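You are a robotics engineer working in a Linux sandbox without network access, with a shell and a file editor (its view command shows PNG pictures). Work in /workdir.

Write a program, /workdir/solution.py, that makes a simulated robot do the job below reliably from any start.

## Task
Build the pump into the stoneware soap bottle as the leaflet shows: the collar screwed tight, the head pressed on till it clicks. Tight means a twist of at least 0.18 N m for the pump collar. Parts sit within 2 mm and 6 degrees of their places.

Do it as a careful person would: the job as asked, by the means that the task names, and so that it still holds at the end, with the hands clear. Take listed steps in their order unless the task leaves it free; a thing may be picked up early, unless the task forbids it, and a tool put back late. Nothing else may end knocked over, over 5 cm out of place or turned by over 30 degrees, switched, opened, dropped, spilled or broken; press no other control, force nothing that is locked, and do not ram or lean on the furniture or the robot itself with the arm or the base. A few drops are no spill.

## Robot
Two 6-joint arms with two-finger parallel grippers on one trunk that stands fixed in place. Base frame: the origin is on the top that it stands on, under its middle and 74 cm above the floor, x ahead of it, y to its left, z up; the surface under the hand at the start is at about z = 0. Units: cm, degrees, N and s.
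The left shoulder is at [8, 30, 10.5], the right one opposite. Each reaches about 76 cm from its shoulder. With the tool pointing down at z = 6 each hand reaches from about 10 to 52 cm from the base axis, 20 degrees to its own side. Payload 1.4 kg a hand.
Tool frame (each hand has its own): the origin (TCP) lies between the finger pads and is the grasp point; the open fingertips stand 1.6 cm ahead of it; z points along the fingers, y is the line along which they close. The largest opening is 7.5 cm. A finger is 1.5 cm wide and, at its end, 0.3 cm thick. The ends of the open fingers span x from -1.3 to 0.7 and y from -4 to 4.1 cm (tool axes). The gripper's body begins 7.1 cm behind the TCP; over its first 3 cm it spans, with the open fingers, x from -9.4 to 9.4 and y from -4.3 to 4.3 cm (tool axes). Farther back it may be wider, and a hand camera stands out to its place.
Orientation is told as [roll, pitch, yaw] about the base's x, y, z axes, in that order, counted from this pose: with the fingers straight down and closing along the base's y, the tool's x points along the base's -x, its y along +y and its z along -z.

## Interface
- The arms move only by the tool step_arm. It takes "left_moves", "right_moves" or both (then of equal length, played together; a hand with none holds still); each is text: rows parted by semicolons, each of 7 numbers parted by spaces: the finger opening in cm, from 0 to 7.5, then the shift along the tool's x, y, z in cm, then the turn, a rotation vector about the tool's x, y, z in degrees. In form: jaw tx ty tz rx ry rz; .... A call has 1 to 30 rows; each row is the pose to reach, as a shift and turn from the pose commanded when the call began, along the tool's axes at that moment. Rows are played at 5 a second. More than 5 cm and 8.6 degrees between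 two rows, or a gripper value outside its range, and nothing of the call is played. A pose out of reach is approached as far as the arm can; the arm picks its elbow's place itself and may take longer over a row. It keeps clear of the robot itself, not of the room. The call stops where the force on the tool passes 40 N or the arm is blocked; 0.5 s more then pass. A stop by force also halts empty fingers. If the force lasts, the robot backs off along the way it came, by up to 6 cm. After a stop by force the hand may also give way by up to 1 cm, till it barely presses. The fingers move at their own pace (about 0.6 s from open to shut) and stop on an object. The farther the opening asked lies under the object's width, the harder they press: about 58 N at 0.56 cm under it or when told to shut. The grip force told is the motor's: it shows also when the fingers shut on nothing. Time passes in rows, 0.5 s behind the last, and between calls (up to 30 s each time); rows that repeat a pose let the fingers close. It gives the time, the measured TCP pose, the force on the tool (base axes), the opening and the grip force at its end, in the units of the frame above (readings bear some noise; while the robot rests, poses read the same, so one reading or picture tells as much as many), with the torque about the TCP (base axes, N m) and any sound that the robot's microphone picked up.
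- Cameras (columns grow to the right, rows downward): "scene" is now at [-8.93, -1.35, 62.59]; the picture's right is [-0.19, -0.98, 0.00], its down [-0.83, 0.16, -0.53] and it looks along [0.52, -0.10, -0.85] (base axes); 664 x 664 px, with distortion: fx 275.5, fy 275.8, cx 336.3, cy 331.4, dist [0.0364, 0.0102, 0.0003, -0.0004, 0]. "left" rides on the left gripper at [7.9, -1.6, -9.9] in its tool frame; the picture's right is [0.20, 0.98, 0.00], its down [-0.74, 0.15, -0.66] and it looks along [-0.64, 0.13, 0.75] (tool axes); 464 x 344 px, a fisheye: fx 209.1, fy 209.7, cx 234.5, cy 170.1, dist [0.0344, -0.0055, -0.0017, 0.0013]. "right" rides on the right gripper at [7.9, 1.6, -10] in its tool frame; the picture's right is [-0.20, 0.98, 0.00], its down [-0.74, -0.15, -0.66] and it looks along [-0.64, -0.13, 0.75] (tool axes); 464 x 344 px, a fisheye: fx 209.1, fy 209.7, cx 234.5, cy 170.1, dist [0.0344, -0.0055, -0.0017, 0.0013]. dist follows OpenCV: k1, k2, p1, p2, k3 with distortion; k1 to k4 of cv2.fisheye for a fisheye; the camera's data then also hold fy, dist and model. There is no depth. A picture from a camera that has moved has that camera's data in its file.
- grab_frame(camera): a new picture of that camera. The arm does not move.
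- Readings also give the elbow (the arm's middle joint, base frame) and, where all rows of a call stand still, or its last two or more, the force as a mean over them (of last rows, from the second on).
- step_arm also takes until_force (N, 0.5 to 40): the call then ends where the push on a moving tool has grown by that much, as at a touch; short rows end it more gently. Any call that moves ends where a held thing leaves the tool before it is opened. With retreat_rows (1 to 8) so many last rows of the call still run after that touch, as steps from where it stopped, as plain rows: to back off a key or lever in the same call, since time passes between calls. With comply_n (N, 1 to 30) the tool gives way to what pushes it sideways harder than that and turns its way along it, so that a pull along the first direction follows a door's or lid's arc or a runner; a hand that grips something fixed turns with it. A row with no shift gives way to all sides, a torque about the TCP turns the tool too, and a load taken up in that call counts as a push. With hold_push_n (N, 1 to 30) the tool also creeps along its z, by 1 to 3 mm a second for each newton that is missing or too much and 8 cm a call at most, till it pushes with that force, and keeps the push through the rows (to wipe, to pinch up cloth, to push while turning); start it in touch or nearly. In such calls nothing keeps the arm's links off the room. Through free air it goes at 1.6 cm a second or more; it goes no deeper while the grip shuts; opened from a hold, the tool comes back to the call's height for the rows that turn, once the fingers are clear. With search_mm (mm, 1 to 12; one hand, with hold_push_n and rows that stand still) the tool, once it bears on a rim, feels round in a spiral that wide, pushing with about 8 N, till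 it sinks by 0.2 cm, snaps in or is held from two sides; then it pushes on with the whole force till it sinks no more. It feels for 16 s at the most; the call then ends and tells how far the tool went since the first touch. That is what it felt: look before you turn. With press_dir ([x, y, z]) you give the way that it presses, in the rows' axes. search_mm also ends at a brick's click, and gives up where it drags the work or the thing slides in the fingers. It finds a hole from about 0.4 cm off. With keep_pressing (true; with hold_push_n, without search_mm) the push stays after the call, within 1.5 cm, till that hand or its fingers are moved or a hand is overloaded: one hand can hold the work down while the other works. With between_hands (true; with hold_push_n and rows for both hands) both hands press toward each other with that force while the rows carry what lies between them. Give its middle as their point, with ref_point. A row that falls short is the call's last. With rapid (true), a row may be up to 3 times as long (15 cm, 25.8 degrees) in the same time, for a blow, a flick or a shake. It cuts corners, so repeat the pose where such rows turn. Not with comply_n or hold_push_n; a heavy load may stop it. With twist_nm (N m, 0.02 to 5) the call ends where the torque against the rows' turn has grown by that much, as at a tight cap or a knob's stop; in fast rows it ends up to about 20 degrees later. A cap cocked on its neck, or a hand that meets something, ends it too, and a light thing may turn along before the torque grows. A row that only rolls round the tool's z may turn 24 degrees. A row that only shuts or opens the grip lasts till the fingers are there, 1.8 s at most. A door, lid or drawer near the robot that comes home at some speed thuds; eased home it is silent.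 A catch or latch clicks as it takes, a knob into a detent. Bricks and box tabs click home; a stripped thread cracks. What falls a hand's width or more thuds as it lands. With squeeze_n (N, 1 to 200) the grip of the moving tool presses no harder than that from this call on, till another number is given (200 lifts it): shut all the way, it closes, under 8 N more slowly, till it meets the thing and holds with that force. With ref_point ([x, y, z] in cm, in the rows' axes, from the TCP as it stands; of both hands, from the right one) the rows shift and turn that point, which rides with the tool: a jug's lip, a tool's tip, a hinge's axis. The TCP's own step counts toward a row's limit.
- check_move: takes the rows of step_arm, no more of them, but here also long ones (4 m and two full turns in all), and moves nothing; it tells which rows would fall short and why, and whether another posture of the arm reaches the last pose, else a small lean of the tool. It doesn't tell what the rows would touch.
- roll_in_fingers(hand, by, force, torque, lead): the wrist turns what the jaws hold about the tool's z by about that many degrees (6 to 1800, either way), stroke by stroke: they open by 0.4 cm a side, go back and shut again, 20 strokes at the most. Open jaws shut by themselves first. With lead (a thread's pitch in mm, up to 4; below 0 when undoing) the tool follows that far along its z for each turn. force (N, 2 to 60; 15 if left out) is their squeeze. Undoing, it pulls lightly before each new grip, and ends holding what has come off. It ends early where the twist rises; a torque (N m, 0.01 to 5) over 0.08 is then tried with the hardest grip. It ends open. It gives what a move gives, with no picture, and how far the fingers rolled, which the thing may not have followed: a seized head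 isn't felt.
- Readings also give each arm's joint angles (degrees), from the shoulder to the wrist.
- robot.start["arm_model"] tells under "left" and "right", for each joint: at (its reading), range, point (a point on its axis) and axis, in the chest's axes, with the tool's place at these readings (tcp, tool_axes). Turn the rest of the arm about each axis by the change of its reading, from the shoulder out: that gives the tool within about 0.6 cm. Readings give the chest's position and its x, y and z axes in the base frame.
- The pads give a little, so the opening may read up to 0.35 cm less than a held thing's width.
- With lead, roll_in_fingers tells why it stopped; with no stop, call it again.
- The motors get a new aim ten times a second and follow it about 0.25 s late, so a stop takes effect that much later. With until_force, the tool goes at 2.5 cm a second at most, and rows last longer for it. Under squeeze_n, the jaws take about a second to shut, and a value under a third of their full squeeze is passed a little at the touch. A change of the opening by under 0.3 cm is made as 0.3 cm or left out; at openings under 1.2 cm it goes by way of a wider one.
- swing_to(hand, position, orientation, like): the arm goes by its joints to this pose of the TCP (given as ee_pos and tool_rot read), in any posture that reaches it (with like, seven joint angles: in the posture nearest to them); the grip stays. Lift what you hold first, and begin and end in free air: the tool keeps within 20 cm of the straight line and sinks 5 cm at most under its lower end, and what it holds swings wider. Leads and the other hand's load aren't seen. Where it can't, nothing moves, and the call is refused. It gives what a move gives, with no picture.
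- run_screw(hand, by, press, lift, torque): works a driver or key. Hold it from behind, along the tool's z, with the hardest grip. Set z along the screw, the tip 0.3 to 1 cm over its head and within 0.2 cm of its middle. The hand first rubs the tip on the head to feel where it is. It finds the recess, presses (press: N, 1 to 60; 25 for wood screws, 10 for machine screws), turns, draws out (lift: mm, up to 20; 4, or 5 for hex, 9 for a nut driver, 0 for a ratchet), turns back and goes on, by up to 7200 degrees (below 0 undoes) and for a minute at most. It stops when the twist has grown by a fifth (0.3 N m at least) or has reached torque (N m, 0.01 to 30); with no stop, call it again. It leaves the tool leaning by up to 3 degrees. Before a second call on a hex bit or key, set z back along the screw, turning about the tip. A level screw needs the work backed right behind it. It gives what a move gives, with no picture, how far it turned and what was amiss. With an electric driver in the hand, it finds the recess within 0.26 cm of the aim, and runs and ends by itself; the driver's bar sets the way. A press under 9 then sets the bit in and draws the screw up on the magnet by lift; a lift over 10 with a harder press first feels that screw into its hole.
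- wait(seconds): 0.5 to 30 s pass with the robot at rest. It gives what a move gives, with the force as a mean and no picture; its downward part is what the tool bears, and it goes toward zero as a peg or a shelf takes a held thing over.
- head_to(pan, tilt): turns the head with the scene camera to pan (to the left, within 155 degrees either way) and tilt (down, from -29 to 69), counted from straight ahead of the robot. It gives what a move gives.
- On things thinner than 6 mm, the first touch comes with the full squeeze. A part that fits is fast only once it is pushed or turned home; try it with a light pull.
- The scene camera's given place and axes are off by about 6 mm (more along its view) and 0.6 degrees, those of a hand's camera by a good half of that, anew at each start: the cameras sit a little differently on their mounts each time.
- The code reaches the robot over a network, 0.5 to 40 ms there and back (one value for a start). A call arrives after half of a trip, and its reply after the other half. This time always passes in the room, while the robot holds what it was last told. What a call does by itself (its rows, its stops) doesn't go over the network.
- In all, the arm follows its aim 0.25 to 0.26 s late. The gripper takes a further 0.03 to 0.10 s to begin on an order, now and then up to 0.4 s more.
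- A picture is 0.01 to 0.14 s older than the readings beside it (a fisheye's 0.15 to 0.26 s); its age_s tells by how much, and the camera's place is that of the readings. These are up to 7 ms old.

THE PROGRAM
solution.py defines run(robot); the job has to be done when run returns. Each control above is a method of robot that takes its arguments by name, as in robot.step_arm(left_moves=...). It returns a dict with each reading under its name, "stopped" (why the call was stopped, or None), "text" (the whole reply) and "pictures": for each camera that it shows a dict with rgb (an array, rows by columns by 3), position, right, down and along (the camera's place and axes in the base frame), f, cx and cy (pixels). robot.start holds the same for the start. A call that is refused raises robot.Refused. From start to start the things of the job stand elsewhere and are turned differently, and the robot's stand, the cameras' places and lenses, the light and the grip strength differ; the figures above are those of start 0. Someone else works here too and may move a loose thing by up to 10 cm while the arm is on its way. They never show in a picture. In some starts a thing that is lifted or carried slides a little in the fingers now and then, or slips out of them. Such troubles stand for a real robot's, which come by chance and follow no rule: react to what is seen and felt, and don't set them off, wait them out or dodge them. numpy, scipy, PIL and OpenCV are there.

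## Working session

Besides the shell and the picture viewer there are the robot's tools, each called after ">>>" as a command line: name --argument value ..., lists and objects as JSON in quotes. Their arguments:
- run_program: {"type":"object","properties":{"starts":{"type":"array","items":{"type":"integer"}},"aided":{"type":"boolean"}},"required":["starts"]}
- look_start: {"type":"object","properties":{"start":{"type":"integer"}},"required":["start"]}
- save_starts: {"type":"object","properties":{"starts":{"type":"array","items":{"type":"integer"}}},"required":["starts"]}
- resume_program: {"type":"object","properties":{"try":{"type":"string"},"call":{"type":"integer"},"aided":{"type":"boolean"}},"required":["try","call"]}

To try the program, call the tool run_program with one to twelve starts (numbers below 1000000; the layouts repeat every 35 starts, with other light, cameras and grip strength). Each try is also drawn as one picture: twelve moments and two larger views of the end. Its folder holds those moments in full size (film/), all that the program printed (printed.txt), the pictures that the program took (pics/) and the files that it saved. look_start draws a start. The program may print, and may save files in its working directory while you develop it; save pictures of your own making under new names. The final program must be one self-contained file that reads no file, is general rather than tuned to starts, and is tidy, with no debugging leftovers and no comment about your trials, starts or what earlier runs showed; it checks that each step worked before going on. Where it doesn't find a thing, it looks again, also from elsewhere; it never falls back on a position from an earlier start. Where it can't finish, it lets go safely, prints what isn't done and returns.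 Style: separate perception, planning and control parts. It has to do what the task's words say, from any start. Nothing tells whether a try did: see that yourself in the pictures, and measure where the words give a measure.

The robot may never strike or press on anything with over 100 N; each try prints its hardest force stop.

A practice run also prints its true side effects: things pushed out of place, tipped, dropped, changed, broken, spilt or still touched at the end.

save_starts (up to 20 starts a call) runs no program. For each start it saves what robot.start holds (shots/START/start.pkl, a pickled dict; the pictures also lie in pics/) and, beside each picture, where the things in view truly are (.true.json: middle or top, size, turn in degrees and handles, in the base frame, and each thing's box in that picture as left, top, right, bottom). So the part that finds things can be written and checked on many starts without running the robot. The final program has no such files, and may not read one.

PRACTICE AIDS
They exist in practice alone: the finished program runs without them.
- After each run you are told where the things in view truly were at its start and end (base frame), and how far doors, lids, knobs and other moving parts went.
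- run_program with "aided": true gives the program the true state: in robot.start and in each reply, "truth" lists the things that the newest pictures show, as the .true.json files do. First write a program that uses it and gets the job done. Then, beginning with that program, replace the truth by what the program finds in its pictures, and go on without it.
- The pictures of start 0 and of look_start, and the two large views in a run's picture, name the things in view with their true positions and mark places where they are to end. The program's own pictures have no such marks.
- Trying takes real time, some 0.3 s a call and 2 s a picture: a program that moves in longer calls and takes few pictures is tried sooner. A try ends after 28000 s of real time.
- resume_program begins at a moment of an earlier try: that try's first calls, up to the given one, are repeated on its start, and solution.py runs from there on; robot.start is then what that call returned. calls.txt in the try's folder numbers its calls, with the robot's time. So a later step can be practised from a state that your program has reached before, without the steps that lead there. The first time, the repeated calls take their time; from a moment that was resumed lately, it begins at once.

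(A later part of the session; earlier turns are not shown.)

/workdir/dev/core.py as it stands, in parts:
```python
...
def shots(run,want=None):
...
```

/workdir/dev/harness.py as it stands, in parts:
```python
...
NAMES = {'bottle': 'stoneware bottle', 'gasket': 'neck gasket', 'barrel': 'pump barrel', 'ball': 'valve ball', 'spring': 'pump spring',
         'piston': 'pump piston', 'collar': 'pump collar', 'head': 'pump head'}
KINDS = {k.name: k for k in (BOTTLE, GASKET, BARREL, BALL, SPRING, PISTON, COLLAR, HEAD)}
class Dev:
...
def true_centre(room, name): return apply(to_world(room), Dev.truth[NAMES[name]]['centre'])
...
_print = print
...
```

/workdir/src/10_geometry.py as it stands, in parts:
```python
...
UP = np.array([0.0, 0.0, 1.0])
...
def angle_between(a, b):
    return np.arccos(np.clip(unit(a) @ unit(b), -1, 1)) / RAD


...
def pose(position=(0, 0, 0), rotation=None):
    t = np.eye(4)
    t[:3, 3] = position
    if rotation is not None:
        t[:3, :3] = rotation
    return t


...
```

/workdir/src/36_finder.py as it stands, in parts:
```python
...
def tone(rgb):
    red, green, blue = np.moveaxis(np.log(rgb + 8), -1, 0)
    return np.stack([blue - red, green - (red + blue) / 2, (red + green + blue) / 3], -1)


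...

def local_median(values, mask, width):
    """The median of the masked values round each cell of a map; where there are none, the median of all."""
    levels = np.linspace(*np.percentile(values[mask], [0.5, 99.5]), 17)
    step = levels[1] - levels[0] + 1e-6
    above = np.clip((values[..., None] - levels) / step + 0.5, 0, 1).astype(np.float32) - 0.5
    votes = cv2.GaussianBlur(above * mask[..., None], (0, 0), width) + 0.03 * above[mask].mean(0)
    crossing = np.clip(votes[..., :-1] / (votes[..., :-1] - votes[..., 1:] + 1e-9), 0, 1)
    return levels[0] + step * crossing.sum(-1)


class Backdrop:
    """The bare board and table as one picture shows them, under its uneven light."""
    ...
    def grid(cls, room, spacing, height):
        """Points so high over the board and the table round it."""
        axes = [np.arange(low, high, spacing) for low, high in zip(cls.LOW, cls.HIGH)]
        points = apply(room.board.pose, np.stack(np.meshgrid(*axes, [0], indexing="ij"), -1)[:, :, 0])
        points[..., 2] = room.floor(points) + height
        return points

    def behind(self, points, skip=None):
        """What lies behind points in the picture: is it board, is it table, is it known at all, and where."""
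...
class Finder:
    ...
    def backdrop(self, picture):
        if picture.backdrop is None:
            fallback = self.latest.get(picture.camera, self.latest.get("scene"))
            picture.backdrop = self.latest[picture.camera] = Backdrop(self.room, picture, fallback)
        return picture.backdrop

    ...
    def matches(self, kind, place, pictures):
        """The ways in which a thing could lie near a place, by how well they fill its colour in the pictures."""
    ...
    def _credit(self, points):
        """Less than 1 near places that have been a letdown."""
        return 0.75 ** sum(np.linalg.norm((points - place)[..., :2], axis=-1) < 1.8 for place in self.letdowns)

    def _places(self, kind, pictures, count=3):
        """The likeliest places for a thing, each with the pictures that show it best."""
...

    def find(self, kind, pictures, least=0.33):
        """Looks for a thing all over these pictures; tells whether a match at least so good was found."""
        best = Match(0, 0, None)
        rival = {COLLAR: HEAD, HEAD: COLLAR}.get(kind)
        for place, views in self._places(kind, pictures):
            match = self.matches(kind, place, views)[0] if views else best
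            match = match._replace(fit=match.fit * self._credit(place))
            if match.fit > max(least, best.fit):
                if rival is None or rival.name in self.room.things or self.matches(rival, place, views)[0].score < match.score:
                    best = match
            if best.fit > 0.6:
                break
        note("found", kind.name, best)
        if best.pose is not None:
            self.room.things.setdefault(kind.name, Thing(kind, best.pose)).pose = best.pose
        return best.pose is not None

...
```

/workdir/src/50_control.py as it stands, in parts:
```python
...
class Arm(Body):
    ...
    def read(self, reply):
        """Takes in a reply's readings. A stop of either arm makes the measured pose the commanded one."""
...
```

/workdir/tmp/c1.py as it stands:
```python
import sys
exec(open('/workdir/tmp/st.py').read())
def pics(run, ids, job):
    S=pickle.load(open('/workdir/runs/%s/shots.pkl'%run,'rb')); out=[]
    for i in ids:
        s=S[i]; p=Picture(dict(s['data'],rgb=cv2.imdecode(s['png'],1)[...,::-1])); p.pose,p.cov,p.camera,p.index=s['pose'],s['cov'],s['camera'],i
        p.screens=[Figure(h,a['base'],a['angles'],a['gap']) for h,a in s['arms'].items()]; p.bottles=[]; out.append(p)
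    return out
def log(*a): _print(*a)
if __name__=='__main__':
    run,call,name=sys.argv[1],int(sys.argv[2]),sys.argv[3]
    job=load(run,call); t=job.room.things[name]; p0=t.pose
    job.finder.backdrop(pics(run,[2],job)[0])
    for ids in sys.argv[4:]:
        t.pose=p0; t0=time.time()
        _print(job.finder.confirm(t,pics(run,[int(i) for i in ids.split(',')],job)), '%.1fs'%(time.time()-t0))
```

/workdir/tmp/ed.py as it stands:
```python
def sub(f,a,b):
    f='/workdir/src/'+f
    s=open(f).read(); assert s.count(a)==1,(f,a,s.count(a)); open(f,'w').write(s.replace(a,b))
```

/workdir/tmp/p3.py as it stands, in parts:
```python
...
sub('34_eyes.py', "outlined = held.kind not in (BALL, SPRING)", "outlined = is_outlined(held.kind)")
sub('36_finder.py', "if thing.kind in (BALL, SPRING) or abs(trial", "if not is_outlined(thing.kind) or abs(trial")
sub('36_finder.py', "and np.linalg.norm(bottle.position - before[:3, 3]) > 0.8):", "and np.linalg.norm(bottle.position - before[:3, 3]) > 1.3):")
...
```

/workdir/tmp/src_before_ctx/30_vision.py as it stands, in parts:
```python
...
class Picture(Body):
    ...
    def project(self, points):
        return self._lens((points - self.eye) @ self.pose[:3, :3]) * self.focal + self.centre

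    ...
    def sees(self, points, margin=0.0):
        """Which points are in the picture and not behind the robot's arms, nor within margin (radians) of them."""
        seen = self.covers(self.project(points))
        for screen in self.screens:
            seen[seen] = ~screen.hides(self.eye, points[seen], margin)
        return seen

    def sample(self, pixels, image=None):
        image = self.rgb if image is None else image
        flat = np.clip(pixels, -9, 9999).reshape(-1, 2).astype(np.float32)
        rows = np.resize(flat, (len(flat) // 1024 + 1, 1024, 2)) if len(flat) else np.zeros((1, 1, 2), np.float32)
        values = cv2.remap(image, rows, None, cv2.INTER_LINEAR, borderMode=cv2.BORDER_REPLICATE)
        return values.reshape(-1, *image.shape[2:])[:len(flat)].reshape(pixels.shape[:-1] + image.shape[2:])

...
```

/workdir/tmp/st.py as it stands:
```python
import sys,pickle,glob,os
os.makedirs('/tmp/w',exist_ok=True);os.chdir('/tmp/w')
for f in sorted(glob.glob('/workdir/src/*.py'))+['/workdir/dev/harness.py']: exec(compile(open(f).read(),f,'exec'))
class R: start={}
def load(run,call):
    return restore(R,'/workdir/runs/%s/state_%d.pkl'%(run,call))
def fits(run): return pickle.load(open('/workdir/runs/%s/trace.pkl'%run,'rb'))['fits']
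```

View /workdir/tmp/o.png

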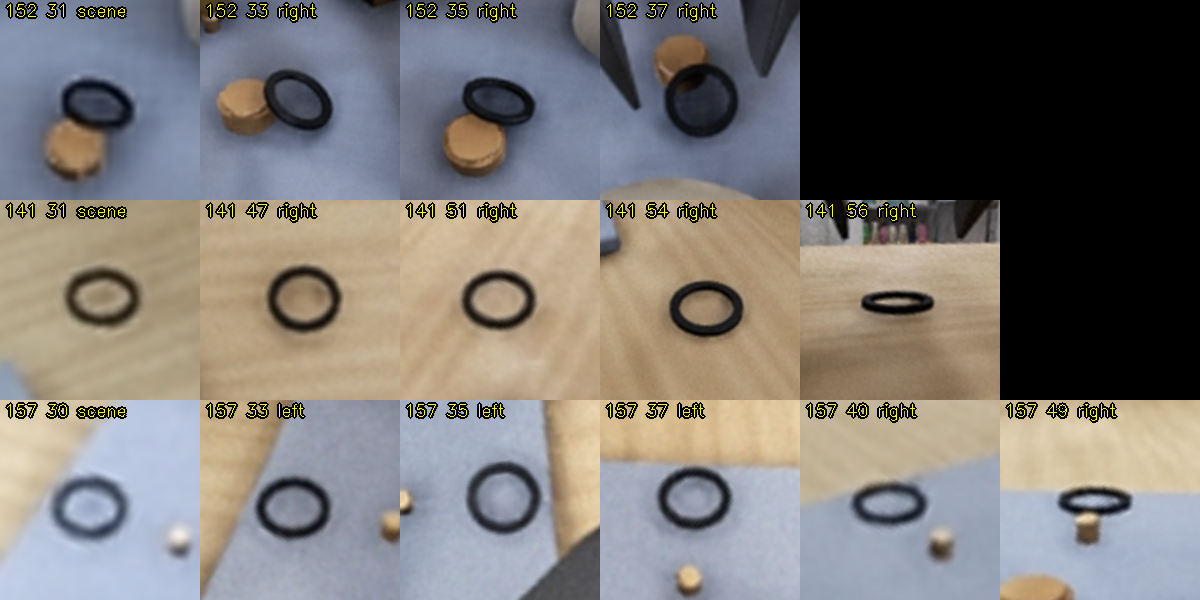

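```bash
cd /workdir && cat > tmp/c2.py <<'EOF'
import sys
src=open('/workdir/tmp/c1.py').read().split("if __name__")[0]; exec(src)
def log(*a): pass
def searches(run):
    """(part, checkpoint, list of picture index lists, true place)"""
    L=open('/workdir/runs/%s/log.txt'%run).read().split('\n'); S=pickle.load(open('/workdir/runs/%s/shots.pkl'%run,'rb')); out=[]; cp=None
    for i,l in enumerate(L):
        if 'CHECKPOINT' in l: cp=l.split()[-2:]
        if 'slipped out' in l and 'SAYS' in l:
            c=int(l[1:].split()[0]); ends=[int(x[1:].split()[0]) for x in L[i:] if '] found '+cp[0] in x]
            first=[k for k,s in enumerate(S) if s['call']==ends[0]][0]
            nxt=[int(x[1:].split()[0]) for x in L[i+1:] if '] gripped' in x or 'CHECKPOINT' in x or 'END' in x][0]
            hand=[k for k,s in enumerate(S) if c<s['call']<nxt and s['tag']=='survey' and s['camera']!='scene'][:6]
            ref=[k for k,s in enumerate(S) if s['camera']=='scene' and s['tag'] is None][-1]
            T=[s['truth'] for s in S if s['call']<=nxt][-1]
            out.append((cp[0],int(cp[1]),first,hand,ref,T))
    return out
if __name__=='__main__':
  for run in sys.argv[2:]:
    run='036_start'+run
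    for name,cp,first,hand,ref,T in searches(run):
        if name not in sys.argv[1]: continue
        job=load(run,cp); F=job.finder; job.room.things.pop(name); Dev.truth=T; c=true_centre(job.room,name)
        for ids in [[first]]+[[first]+hand]*bool(hand):
            P=pics(run,ids,job); F.backdrop(P[0])
            res=[]
            for place,views in F._places(KINDS[name],P,4):
                m=F.matches(KINDS[name],place,views)[0] if views else None
                res.append('%s%.2f(t%.0f)'%('*' if np.linalg.norm((place-c)[:2])<2 else '',m.fit,angle_between(m.pose[:3,2],UP)) if m else '-')
            _print(run[-3:],name,len(ids),c.round(0),*res)
EOF
python3 tmp/c2.py gasket,ball,spring,piston 141 144 146 147 149 152 157 160
```

```text
141 gasket 1 [ 45. -25.   0.] 0.49(t71)
141 gasket 7 [ 45. -25.   0.] 0.37(t11) *0.51(t1) *0.50(t2) 0.35(t8)
144 gasket 1 [29. 10.  1.] *0.56(t5) *0.59(t1) 0.54(t70) *0.52(t9)
144 ball 1 [34. -7.  2.] 0.29(t0) 0.29(t0) 0.28(t0) 0.11(t0)
144 ball 7 [34. -7.  2.] *0.50(t0) 0.17(t0) 0.22(t0) 0.35(t0)
144 piston 1 [33. -7.  3.] *0.81(t3) 0.80(t5) *0.79(t3) 0.77(t97)
146 gasket 1 [36.  0.  1.] *0.64(t4) *0.64(t1) *0.64(t2) 0.08(t9)
146 ball 1 [31. 25.  1.] 0.33(t0) 0.11(t0) *0.19(t0) 0.49(t0)
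146 ball 7 [31. 25.  1.] 0.32(t0) 0.35(t0) 0.05(t0) 0.43(t0)
147 gasket 1 [30. 18.  1.] *0.67(t2) *0.66(t2) *0.00(t58)
149 gasket 1 [23.  3.  2.] *0.54(t5) *0.51(t9)
149 spring 1 [ 24. -19.   2.] 0.14(t27) 0.34(t92) 0.27(t40) 0.25(t37)
149 spring 4 [ 24. -19.   2.] 0.45(t98) 0.49(t4) 0.45(t16) 0.53(t2)
149 piston 1 [27.  1.  3.] *0.76(t3) *0.75(t2) 0.76(t3) 0.75(t4)
152 gasket 1 [26. -1.  2.] *0.59(t5) *0.59(t2) 0.38(t61) 0.20(t57)
157 gasket 1 [33. 19.  1.] 0.58(t60) 0.53(t64)
157 gasket 7 [33. 19.  1.] 0.30(t1) 0.29(t1) 0.35(t51) 0.13(t86)
160 ball 1 [ 36. -29.   1.] 0.15(t0) *0.27(t0) 0.38(t0) 0.16(t0)
160 ball 7 [ 36. -29.   1.] *0.26(t0) 0.06(t0) 0.31(t0) 0.00(t0)
160 spring 1 [33. 19.  2.] *0.79(t7) 0.24(t89) 0.23(t33) 0.17(t45)
160 piston 1 [34.  8.  3.] *0.79(t6) 0.79(t5) *0.79(t9) 0.79(t99)
```

```bash
cd /workdir && cat > tmp/p4.py <<'EOF'
import sys; sys.path.insert(0,'tmp')
from ed import sub
F='36_finder.py'
sub(F, """    def find(self, kind, pictures, least=0.33):""", """    def newcomers(self, kind, picture, earlier):
        \"\"\"The places where something has turned up since an earlier picture of the same view, the plainest first.\"\"\"
        points = Backdrop.grid(self.room, 0.2, 0.4)
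        now, before = (tone(each.sample(picture.project(points))).astype(np.float32) for each in (picture, earlier))
        known = self.backdrop(picture).behind(points.reshape(-1, 3), kind)[2].reshape(points.shape[:2]) & earlier.sees(points)
        signs = np.minimum(standing_out(now), standing_out(now - before))
        signs = cv2.GaussianBlur(np.clip(signs - 0.06, 0, 0.3) * known, (0, 0), 2.5) * self._credit(points) ** 3
        for _ in range(4):
            peak = np.unravel_index(signs.argmax(), signs.shape)
            note("newcomer", kind.name, points[peak], signs[peak])
            if signs[peak] > 0.012:
                yield points[peak]
            signs[np.linalg.norm((points - points[peak])[..., :2], axis=-1) < 3.5] = 0

    def find(self, kind, pictures, least=0.33):""")
sub(F, """def local_median(values""", """def standing_out(tones):
    \"\"\"How much each cell of a map differs from the median of those round it.\"\"\"
    levels = np.clip(128 + 80 * (tones - np.median(tones, (0, 1))), 0, 255).astype(np.uint8)
    return np.linalg.norm(levels.astype(np.float32) - cv2.medianBlur(levels, 21), axis=-1) / 80


def local_median(values""")
EOF
python3 tmp/p4.py; cat > tmp/c3.py <<'EOF'
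import sys
exec(open('/workdir/tmp/c2.py').read().split("\nif __name__=='__main__':\n  for")[0])
ims=[]
for run in sys.argv[2:]:
    run='036_start'+run
    for name,cp,first,hand,ref,T in searches(run):
        if name not in sys.argv[1]: continue
        job=load(run,cp); F=job.finder; job.room.things.pop(name); Dev.truth=T; c=true_centre(job.room,name)
        P=pics(run,[first,ref],job); res=[]
        def note(w,n,place,v): res.append('%s%.3f%s'%('*' if np.linalg.norm((place-c)[:2])<2.5 else '',v,place[:2].round(0)))
        t0=time.time(); list(F.newcomers(KINDS[name],*P))
        _print(run[-3:],name,c.round(0),T[NAMES[name]]['call'],*res,'%.1fs'%(time.time()-t0))
EOF
python3 tmp/c3.py gasket,ball,spring,piston 141 144 146 147 149 152 157 160
```

```text
141 gasket [ 45. -25.   0.] 103 *0.181[ 44. -24.] 0.059[22.  9.] *0.020[ 48. -25.] 0.016[ 18. -20.] 0.8s
144 gasket [29. 10.  1.] 74 *0.170[27. 10.] 0.036[26.  6.] *0.013[30. 10.] 0.001[29. 13.] 0.8s
144 ball [34. -7.  2.] 333 *0.059[34. -6.] 0.043[27.  8.] 0.014[41. -7.] 0.014[28. -9.] 0.6s
144 piston [33. -7.  3.] 449 *0.253[33. -7.] 0.044[27.  8.] 0.017[41. -7.] 0.011[28. -9.] 0.7s
146 gasket [36.  0.  1.] 76 *0.176[37.  0.] 0.038[25.  6.] 0.022[33.  1.] 0.005[17.  4.] 0.6s
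146 ball [31. 25.  1.] 633 *0.167[31. 25.] 0.054[ 38. -21.] 0.042[25.  6.] 0.042[ 34. -22.] 0.6s
147 gasket [30. 18.  1.] 76 *0.160[31. 19.] 0.015[28. 17.] 0.008[26. 19.] 0.001[19.  6.] 0.6s
149 gasket [23.  3.  2.] 80 *0.194[22.  4.] 0.007[25.  1.] 0.002[ 14. -11.] 0.000[ 14. -19.] 0.6s
149 spring [ 24. -19.   2.] 263 *0.195[ 23. -19.] 0.027[22.  3.] 0.024[ 29. -26.] 0.012[16.  5.] 0.6s
149 piston [27.  1.  3.] 526 *0.132[27.  2.] 0.027[22.  3.] 0.026[ 29. -26.] 0.012[16.  5.] 0.6s
152 gasket [26. -1.  2.] 69 *0.252[26. -2.] 0.050[23.  0.] 0.001[26.  2.] 0.000[23. -3.] 0.6s
157 gasket [33. 19.  1.] 128 *0.174[33. 19.] 0.026[29. 10.] 0.015[30. 18.] 0.001[31. 22.] 0.6s
160 ball [ 36. -29.   1.] 386 *0.174[ 35. -29.] 0.039[37.  7.] 0.036[29. 24.] 0.030[30. 17.] 0.6s
160 spring [33. 19.  2.] 451 *0.185[34. 19.] 0.036[37.  7.] 0.035[29. 24.] 0.029[30. 17.] 0.9s
160 piston [34.  8.  3.] 520 *0.262[34.  8.] 0.035[29. 24.] 0.030[30. 17.] 0.028[28. 11.] 0.7s
```

```bash
cd /workdir; wc -l src/*.py; cat dev/build.sh; cat src/70_job.py
```

```text
   179 src/10_geometry.py
   196 src/20_shapes.py
   253 src/30_vision.py
    93 src/31_kinds.py
   107 src/32_calibration.py
   238 src/34_eyes.py
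   483 src/36_finder.py
   177 src/40_planning.py
    36 src/42_survey.py
   285 src/44_grasps.py
   280 src/50_control.py
   577 src/60_work.py
   200 src/70_job.py
  3104 total
#!/bin/sh
cd /workdir && cat src/*.py "$@" > solution.py && python3 -m py_compile solution.py


# ======================================================================================
# THE JOB: the leaflet's steps in their order, each checked and tried again if it failed
# ======================================================================================


class Job:
    ATTEMPTS = 15
    HEAD_TURNS = [(0, 58), (15, 50), (-15, 50), (0, 66)]

    def __init__(self, robot):
        self.link = Link(robot)
        self.arms, self.eyes = self.link.arms, Eyes(self.link)
        self.room = self.finder = self.worker = None
        self.to_do = [step.name for step in STEPS]
        self.released = None  # the step's part and its arm, once it has been let go over the bottle

    def _scene_pictures(self):
        """The first picture of the scene camera, then new ones with the head turned."""
        yield self.link.robot.start["pictures"]["scene"]
        for pan, tilt in self.HEAD_TURNS:
            self.link.call("head_to", pan=pan, tilt=tilt)
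            yield self.link.call("grab_frame", camera="scene")["pictures"]["scene"]

    def get_bearings(self):
        """Finds the board, the leaflet and the bottle."""
        for data in self._scene_pictures():
            picture = Picture(data)
            picture.screens = [arm.standing for arm in self.arms.values()]
            board = self.eyes.find_board(picture)
            if board:
                self.room = self.eyes.room = Room(board)
                self.finder, picture = Finder(self.eyes), self.eyes.develop("scene", data)
                self.finder.find_leaflet(picture)
                if self.finder.find_bottle(picture):
                    self.worker = Screwer(self.link, self.eyes, self.finder)
                    return
        raise Trouble("the board with the bottle is not to be seen")

    def _insist(self, move, *arguments):
        """Tries a move again if the bottle was moved meanwhile; tells whether it was made."""
        for _ in range(2):
            try:
                move(*arguments)
                return True
            except Slipped:
                raise
            except Trouble as trouble:
                print(trouble)
        return False

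    def park(self):
        for arm in self.arms.values():
            self._insist(self.worker.park, arm)

    def survey(self, arm):
        """Pictures of a hand's side of the table from several directions."""
        pictures = [self.eyes.look(arm.hand) for q in survey_postures(self.worker.planner, arm.hand, 3)
                    if self._insist(self.worker.travel, arm, q)]
        self._insist(self.worker.park, arm)
        return pictures

    def take_stock(self, pictures):
        """Finds the parts in these pictures. The gasket and the ball are first taken to be on their pegs."""
        things = self.room.things
        for name in self.to_do:
            things.pop(name, None)
        for kind in PEG_SEATS:
            self.room.expect_on_peg(kind)
        for kind in LOOKS:
            if kind.name not in things:
                self.finder.find(kind, pictures)

    def prepare(self):
        """Learns how the arms differ from their readings, and where the parts are."""
        for hand, arm in self.arms.items():
            self.eyes.learn_fingers(self.eyes.develop(hand, self.link.robot.start["pictures"][hand]))
            arm.recount()
        self.park()
        for hand, arm in self.arms.items():
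            self.eyes.learn_fingers(self.eyes.look(hand))
            arm.fingers(1.4)
            self.eyes.learn_fingers(self.eyes.look(hand))
        self.take_stock([self.eyes.look("scene")])
        pictures = [picture for arm in self.arms.values() for picture in self.survey(arm)]
        self.take_stock([self.eyes.look("scene"), *pictures])

    def search(self, step, pictures):
        """Looks for a part with the scene camera, then with each hand's, and last in the bottle or on its peg."""
        self.park()
        pictures = [self.eyes.look("scene"), *pictures]
        for arm, least in zip((None, *self.arms.values()), (0.52, 0.48, 0.33)):
            pictures += self.survey(arm) if arm else []
            if self.finder.find(step.kind, pictures, least):
                return
        self.finder.letdowns.clear()
        if self.released:
            self.room.things[step.name], arm = self.released
            self.check(step, arm)
        elif step.kind in PEG_SEATS:
            self.room.expect_on_peg(step.kind)
        else:
            raise Lost(f"the {step.name} is not to be found")

    def holding(self):
        return next((arm for arm in self.arms.values() if arm.held), None)

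    def check(self, step, arm):
        """Makes sure that a part which was let go over the bottle sits in its place."""
        part, bottle = self.room.things[step.name], self.room.things["bottle"]
        self.released = part, arm
        part.ride(bottle)
        seat = pose(UP * step.seat, rot_between(part.seat[:3, 2], UP) @ part.seat[:3, :3])
        part.home, part.seat, part.play = seat, seat, spread([0.05, 0.05, 0.04], [0.3, 0.3, 0])
        self.room.built.append(step.name)
        try:
            if step.kind in (BALL, SPRING):
                self.worker.look_inside(arm, step)
            else:
                self.worker.look_at_seat(arm, step)
        except Trouble:
            self.room.built.remove(step.name)
            raise

    def free_hands(self):
        for arm in sorted(self.arms.values(), key=lambda arm: arm is self.room.steadied):
            arm.relax()
            if arm.held and self.worker.on_stem(arm.held):
                arm.release()
            if arm.held is None and arm.jaw < 0.5:
                arm.fingers(arm.gap + 1.2, 200, 4)
            self.worker.withdraw(arm)
        self.room.steadied = None

    def recover(self, step, trouble):
        """Gets the hands clear after a trouble, and forgets what has turned out wrong."""
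        self.free_hands()
        part, letdowns = self.room.things.get(step.name), self.finder.letdowns
        if isinstance(trouble, BottleLost):
            self.park()
            self.finder.bottle_has_moved()
        elif part is None or self.holding() or step.name in self.room.built:
            return
        elif isinstance(trouble, Slipped):
            if self.worker.off_centre(part, step) < 1.2:
                self.check(step, trouble.arm)
            else:
                del self.room.things[step.name]
        elif isinstance(trouble, (Lost, Missed)):
            letdowns.append(apply(part.pose, part.kind.middle))
            if isinstance(trouble, Lost) or len(letdowns) > 1:
                del self.room.things[step.name]

    def build(self, step):
        trouble, disproofs = None, []
        self.released, self.finder.letdowns, self.link.crowdings = None, [], 0
        for _ in range(self.ATTEMPTS):
            try:
                if trouble:
                    self.recover(step, trouble)
                if step.name not in self.room.things:
                    self.search(step, disproofs)
                if step.name not in self.room.built:
                    self.check(step, self.worker.put_in(step, self.holding()))
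                if step.kind is COLLAR:
                    self.worker.screw(step)
                self.to_do.remove(step.name)
                return
            except Trouble as error:
                print(error)
                trouble = error
                disproofs = disproofs[-2:] + error.pictures if isinstance(error, Lost) else []
        raise Trouble(f"the {step.name} could not be fitted")

    def clear_away(self):
        """Puts down what is still held and takes the hands away."""
        try:
            self.free_hands()
            if self.holding():
                self._insist(self.worker.set_down, self.holding())
        except Slipped as trouble:
            print(trouble)
        self.park()

    def run(self):
        try:
            self.get_bearings()
            self.prepare()
            for step in STEPS:
                self.build(step)
        except Trouble as trouble:
            print(trouble)
        if self.worker:
            self.clear_away()
        print("Not done: " + ", ".join(self.to_do) if self.to_do else "The pump is built.")


def run(robot):
    Job(robot).run()
```

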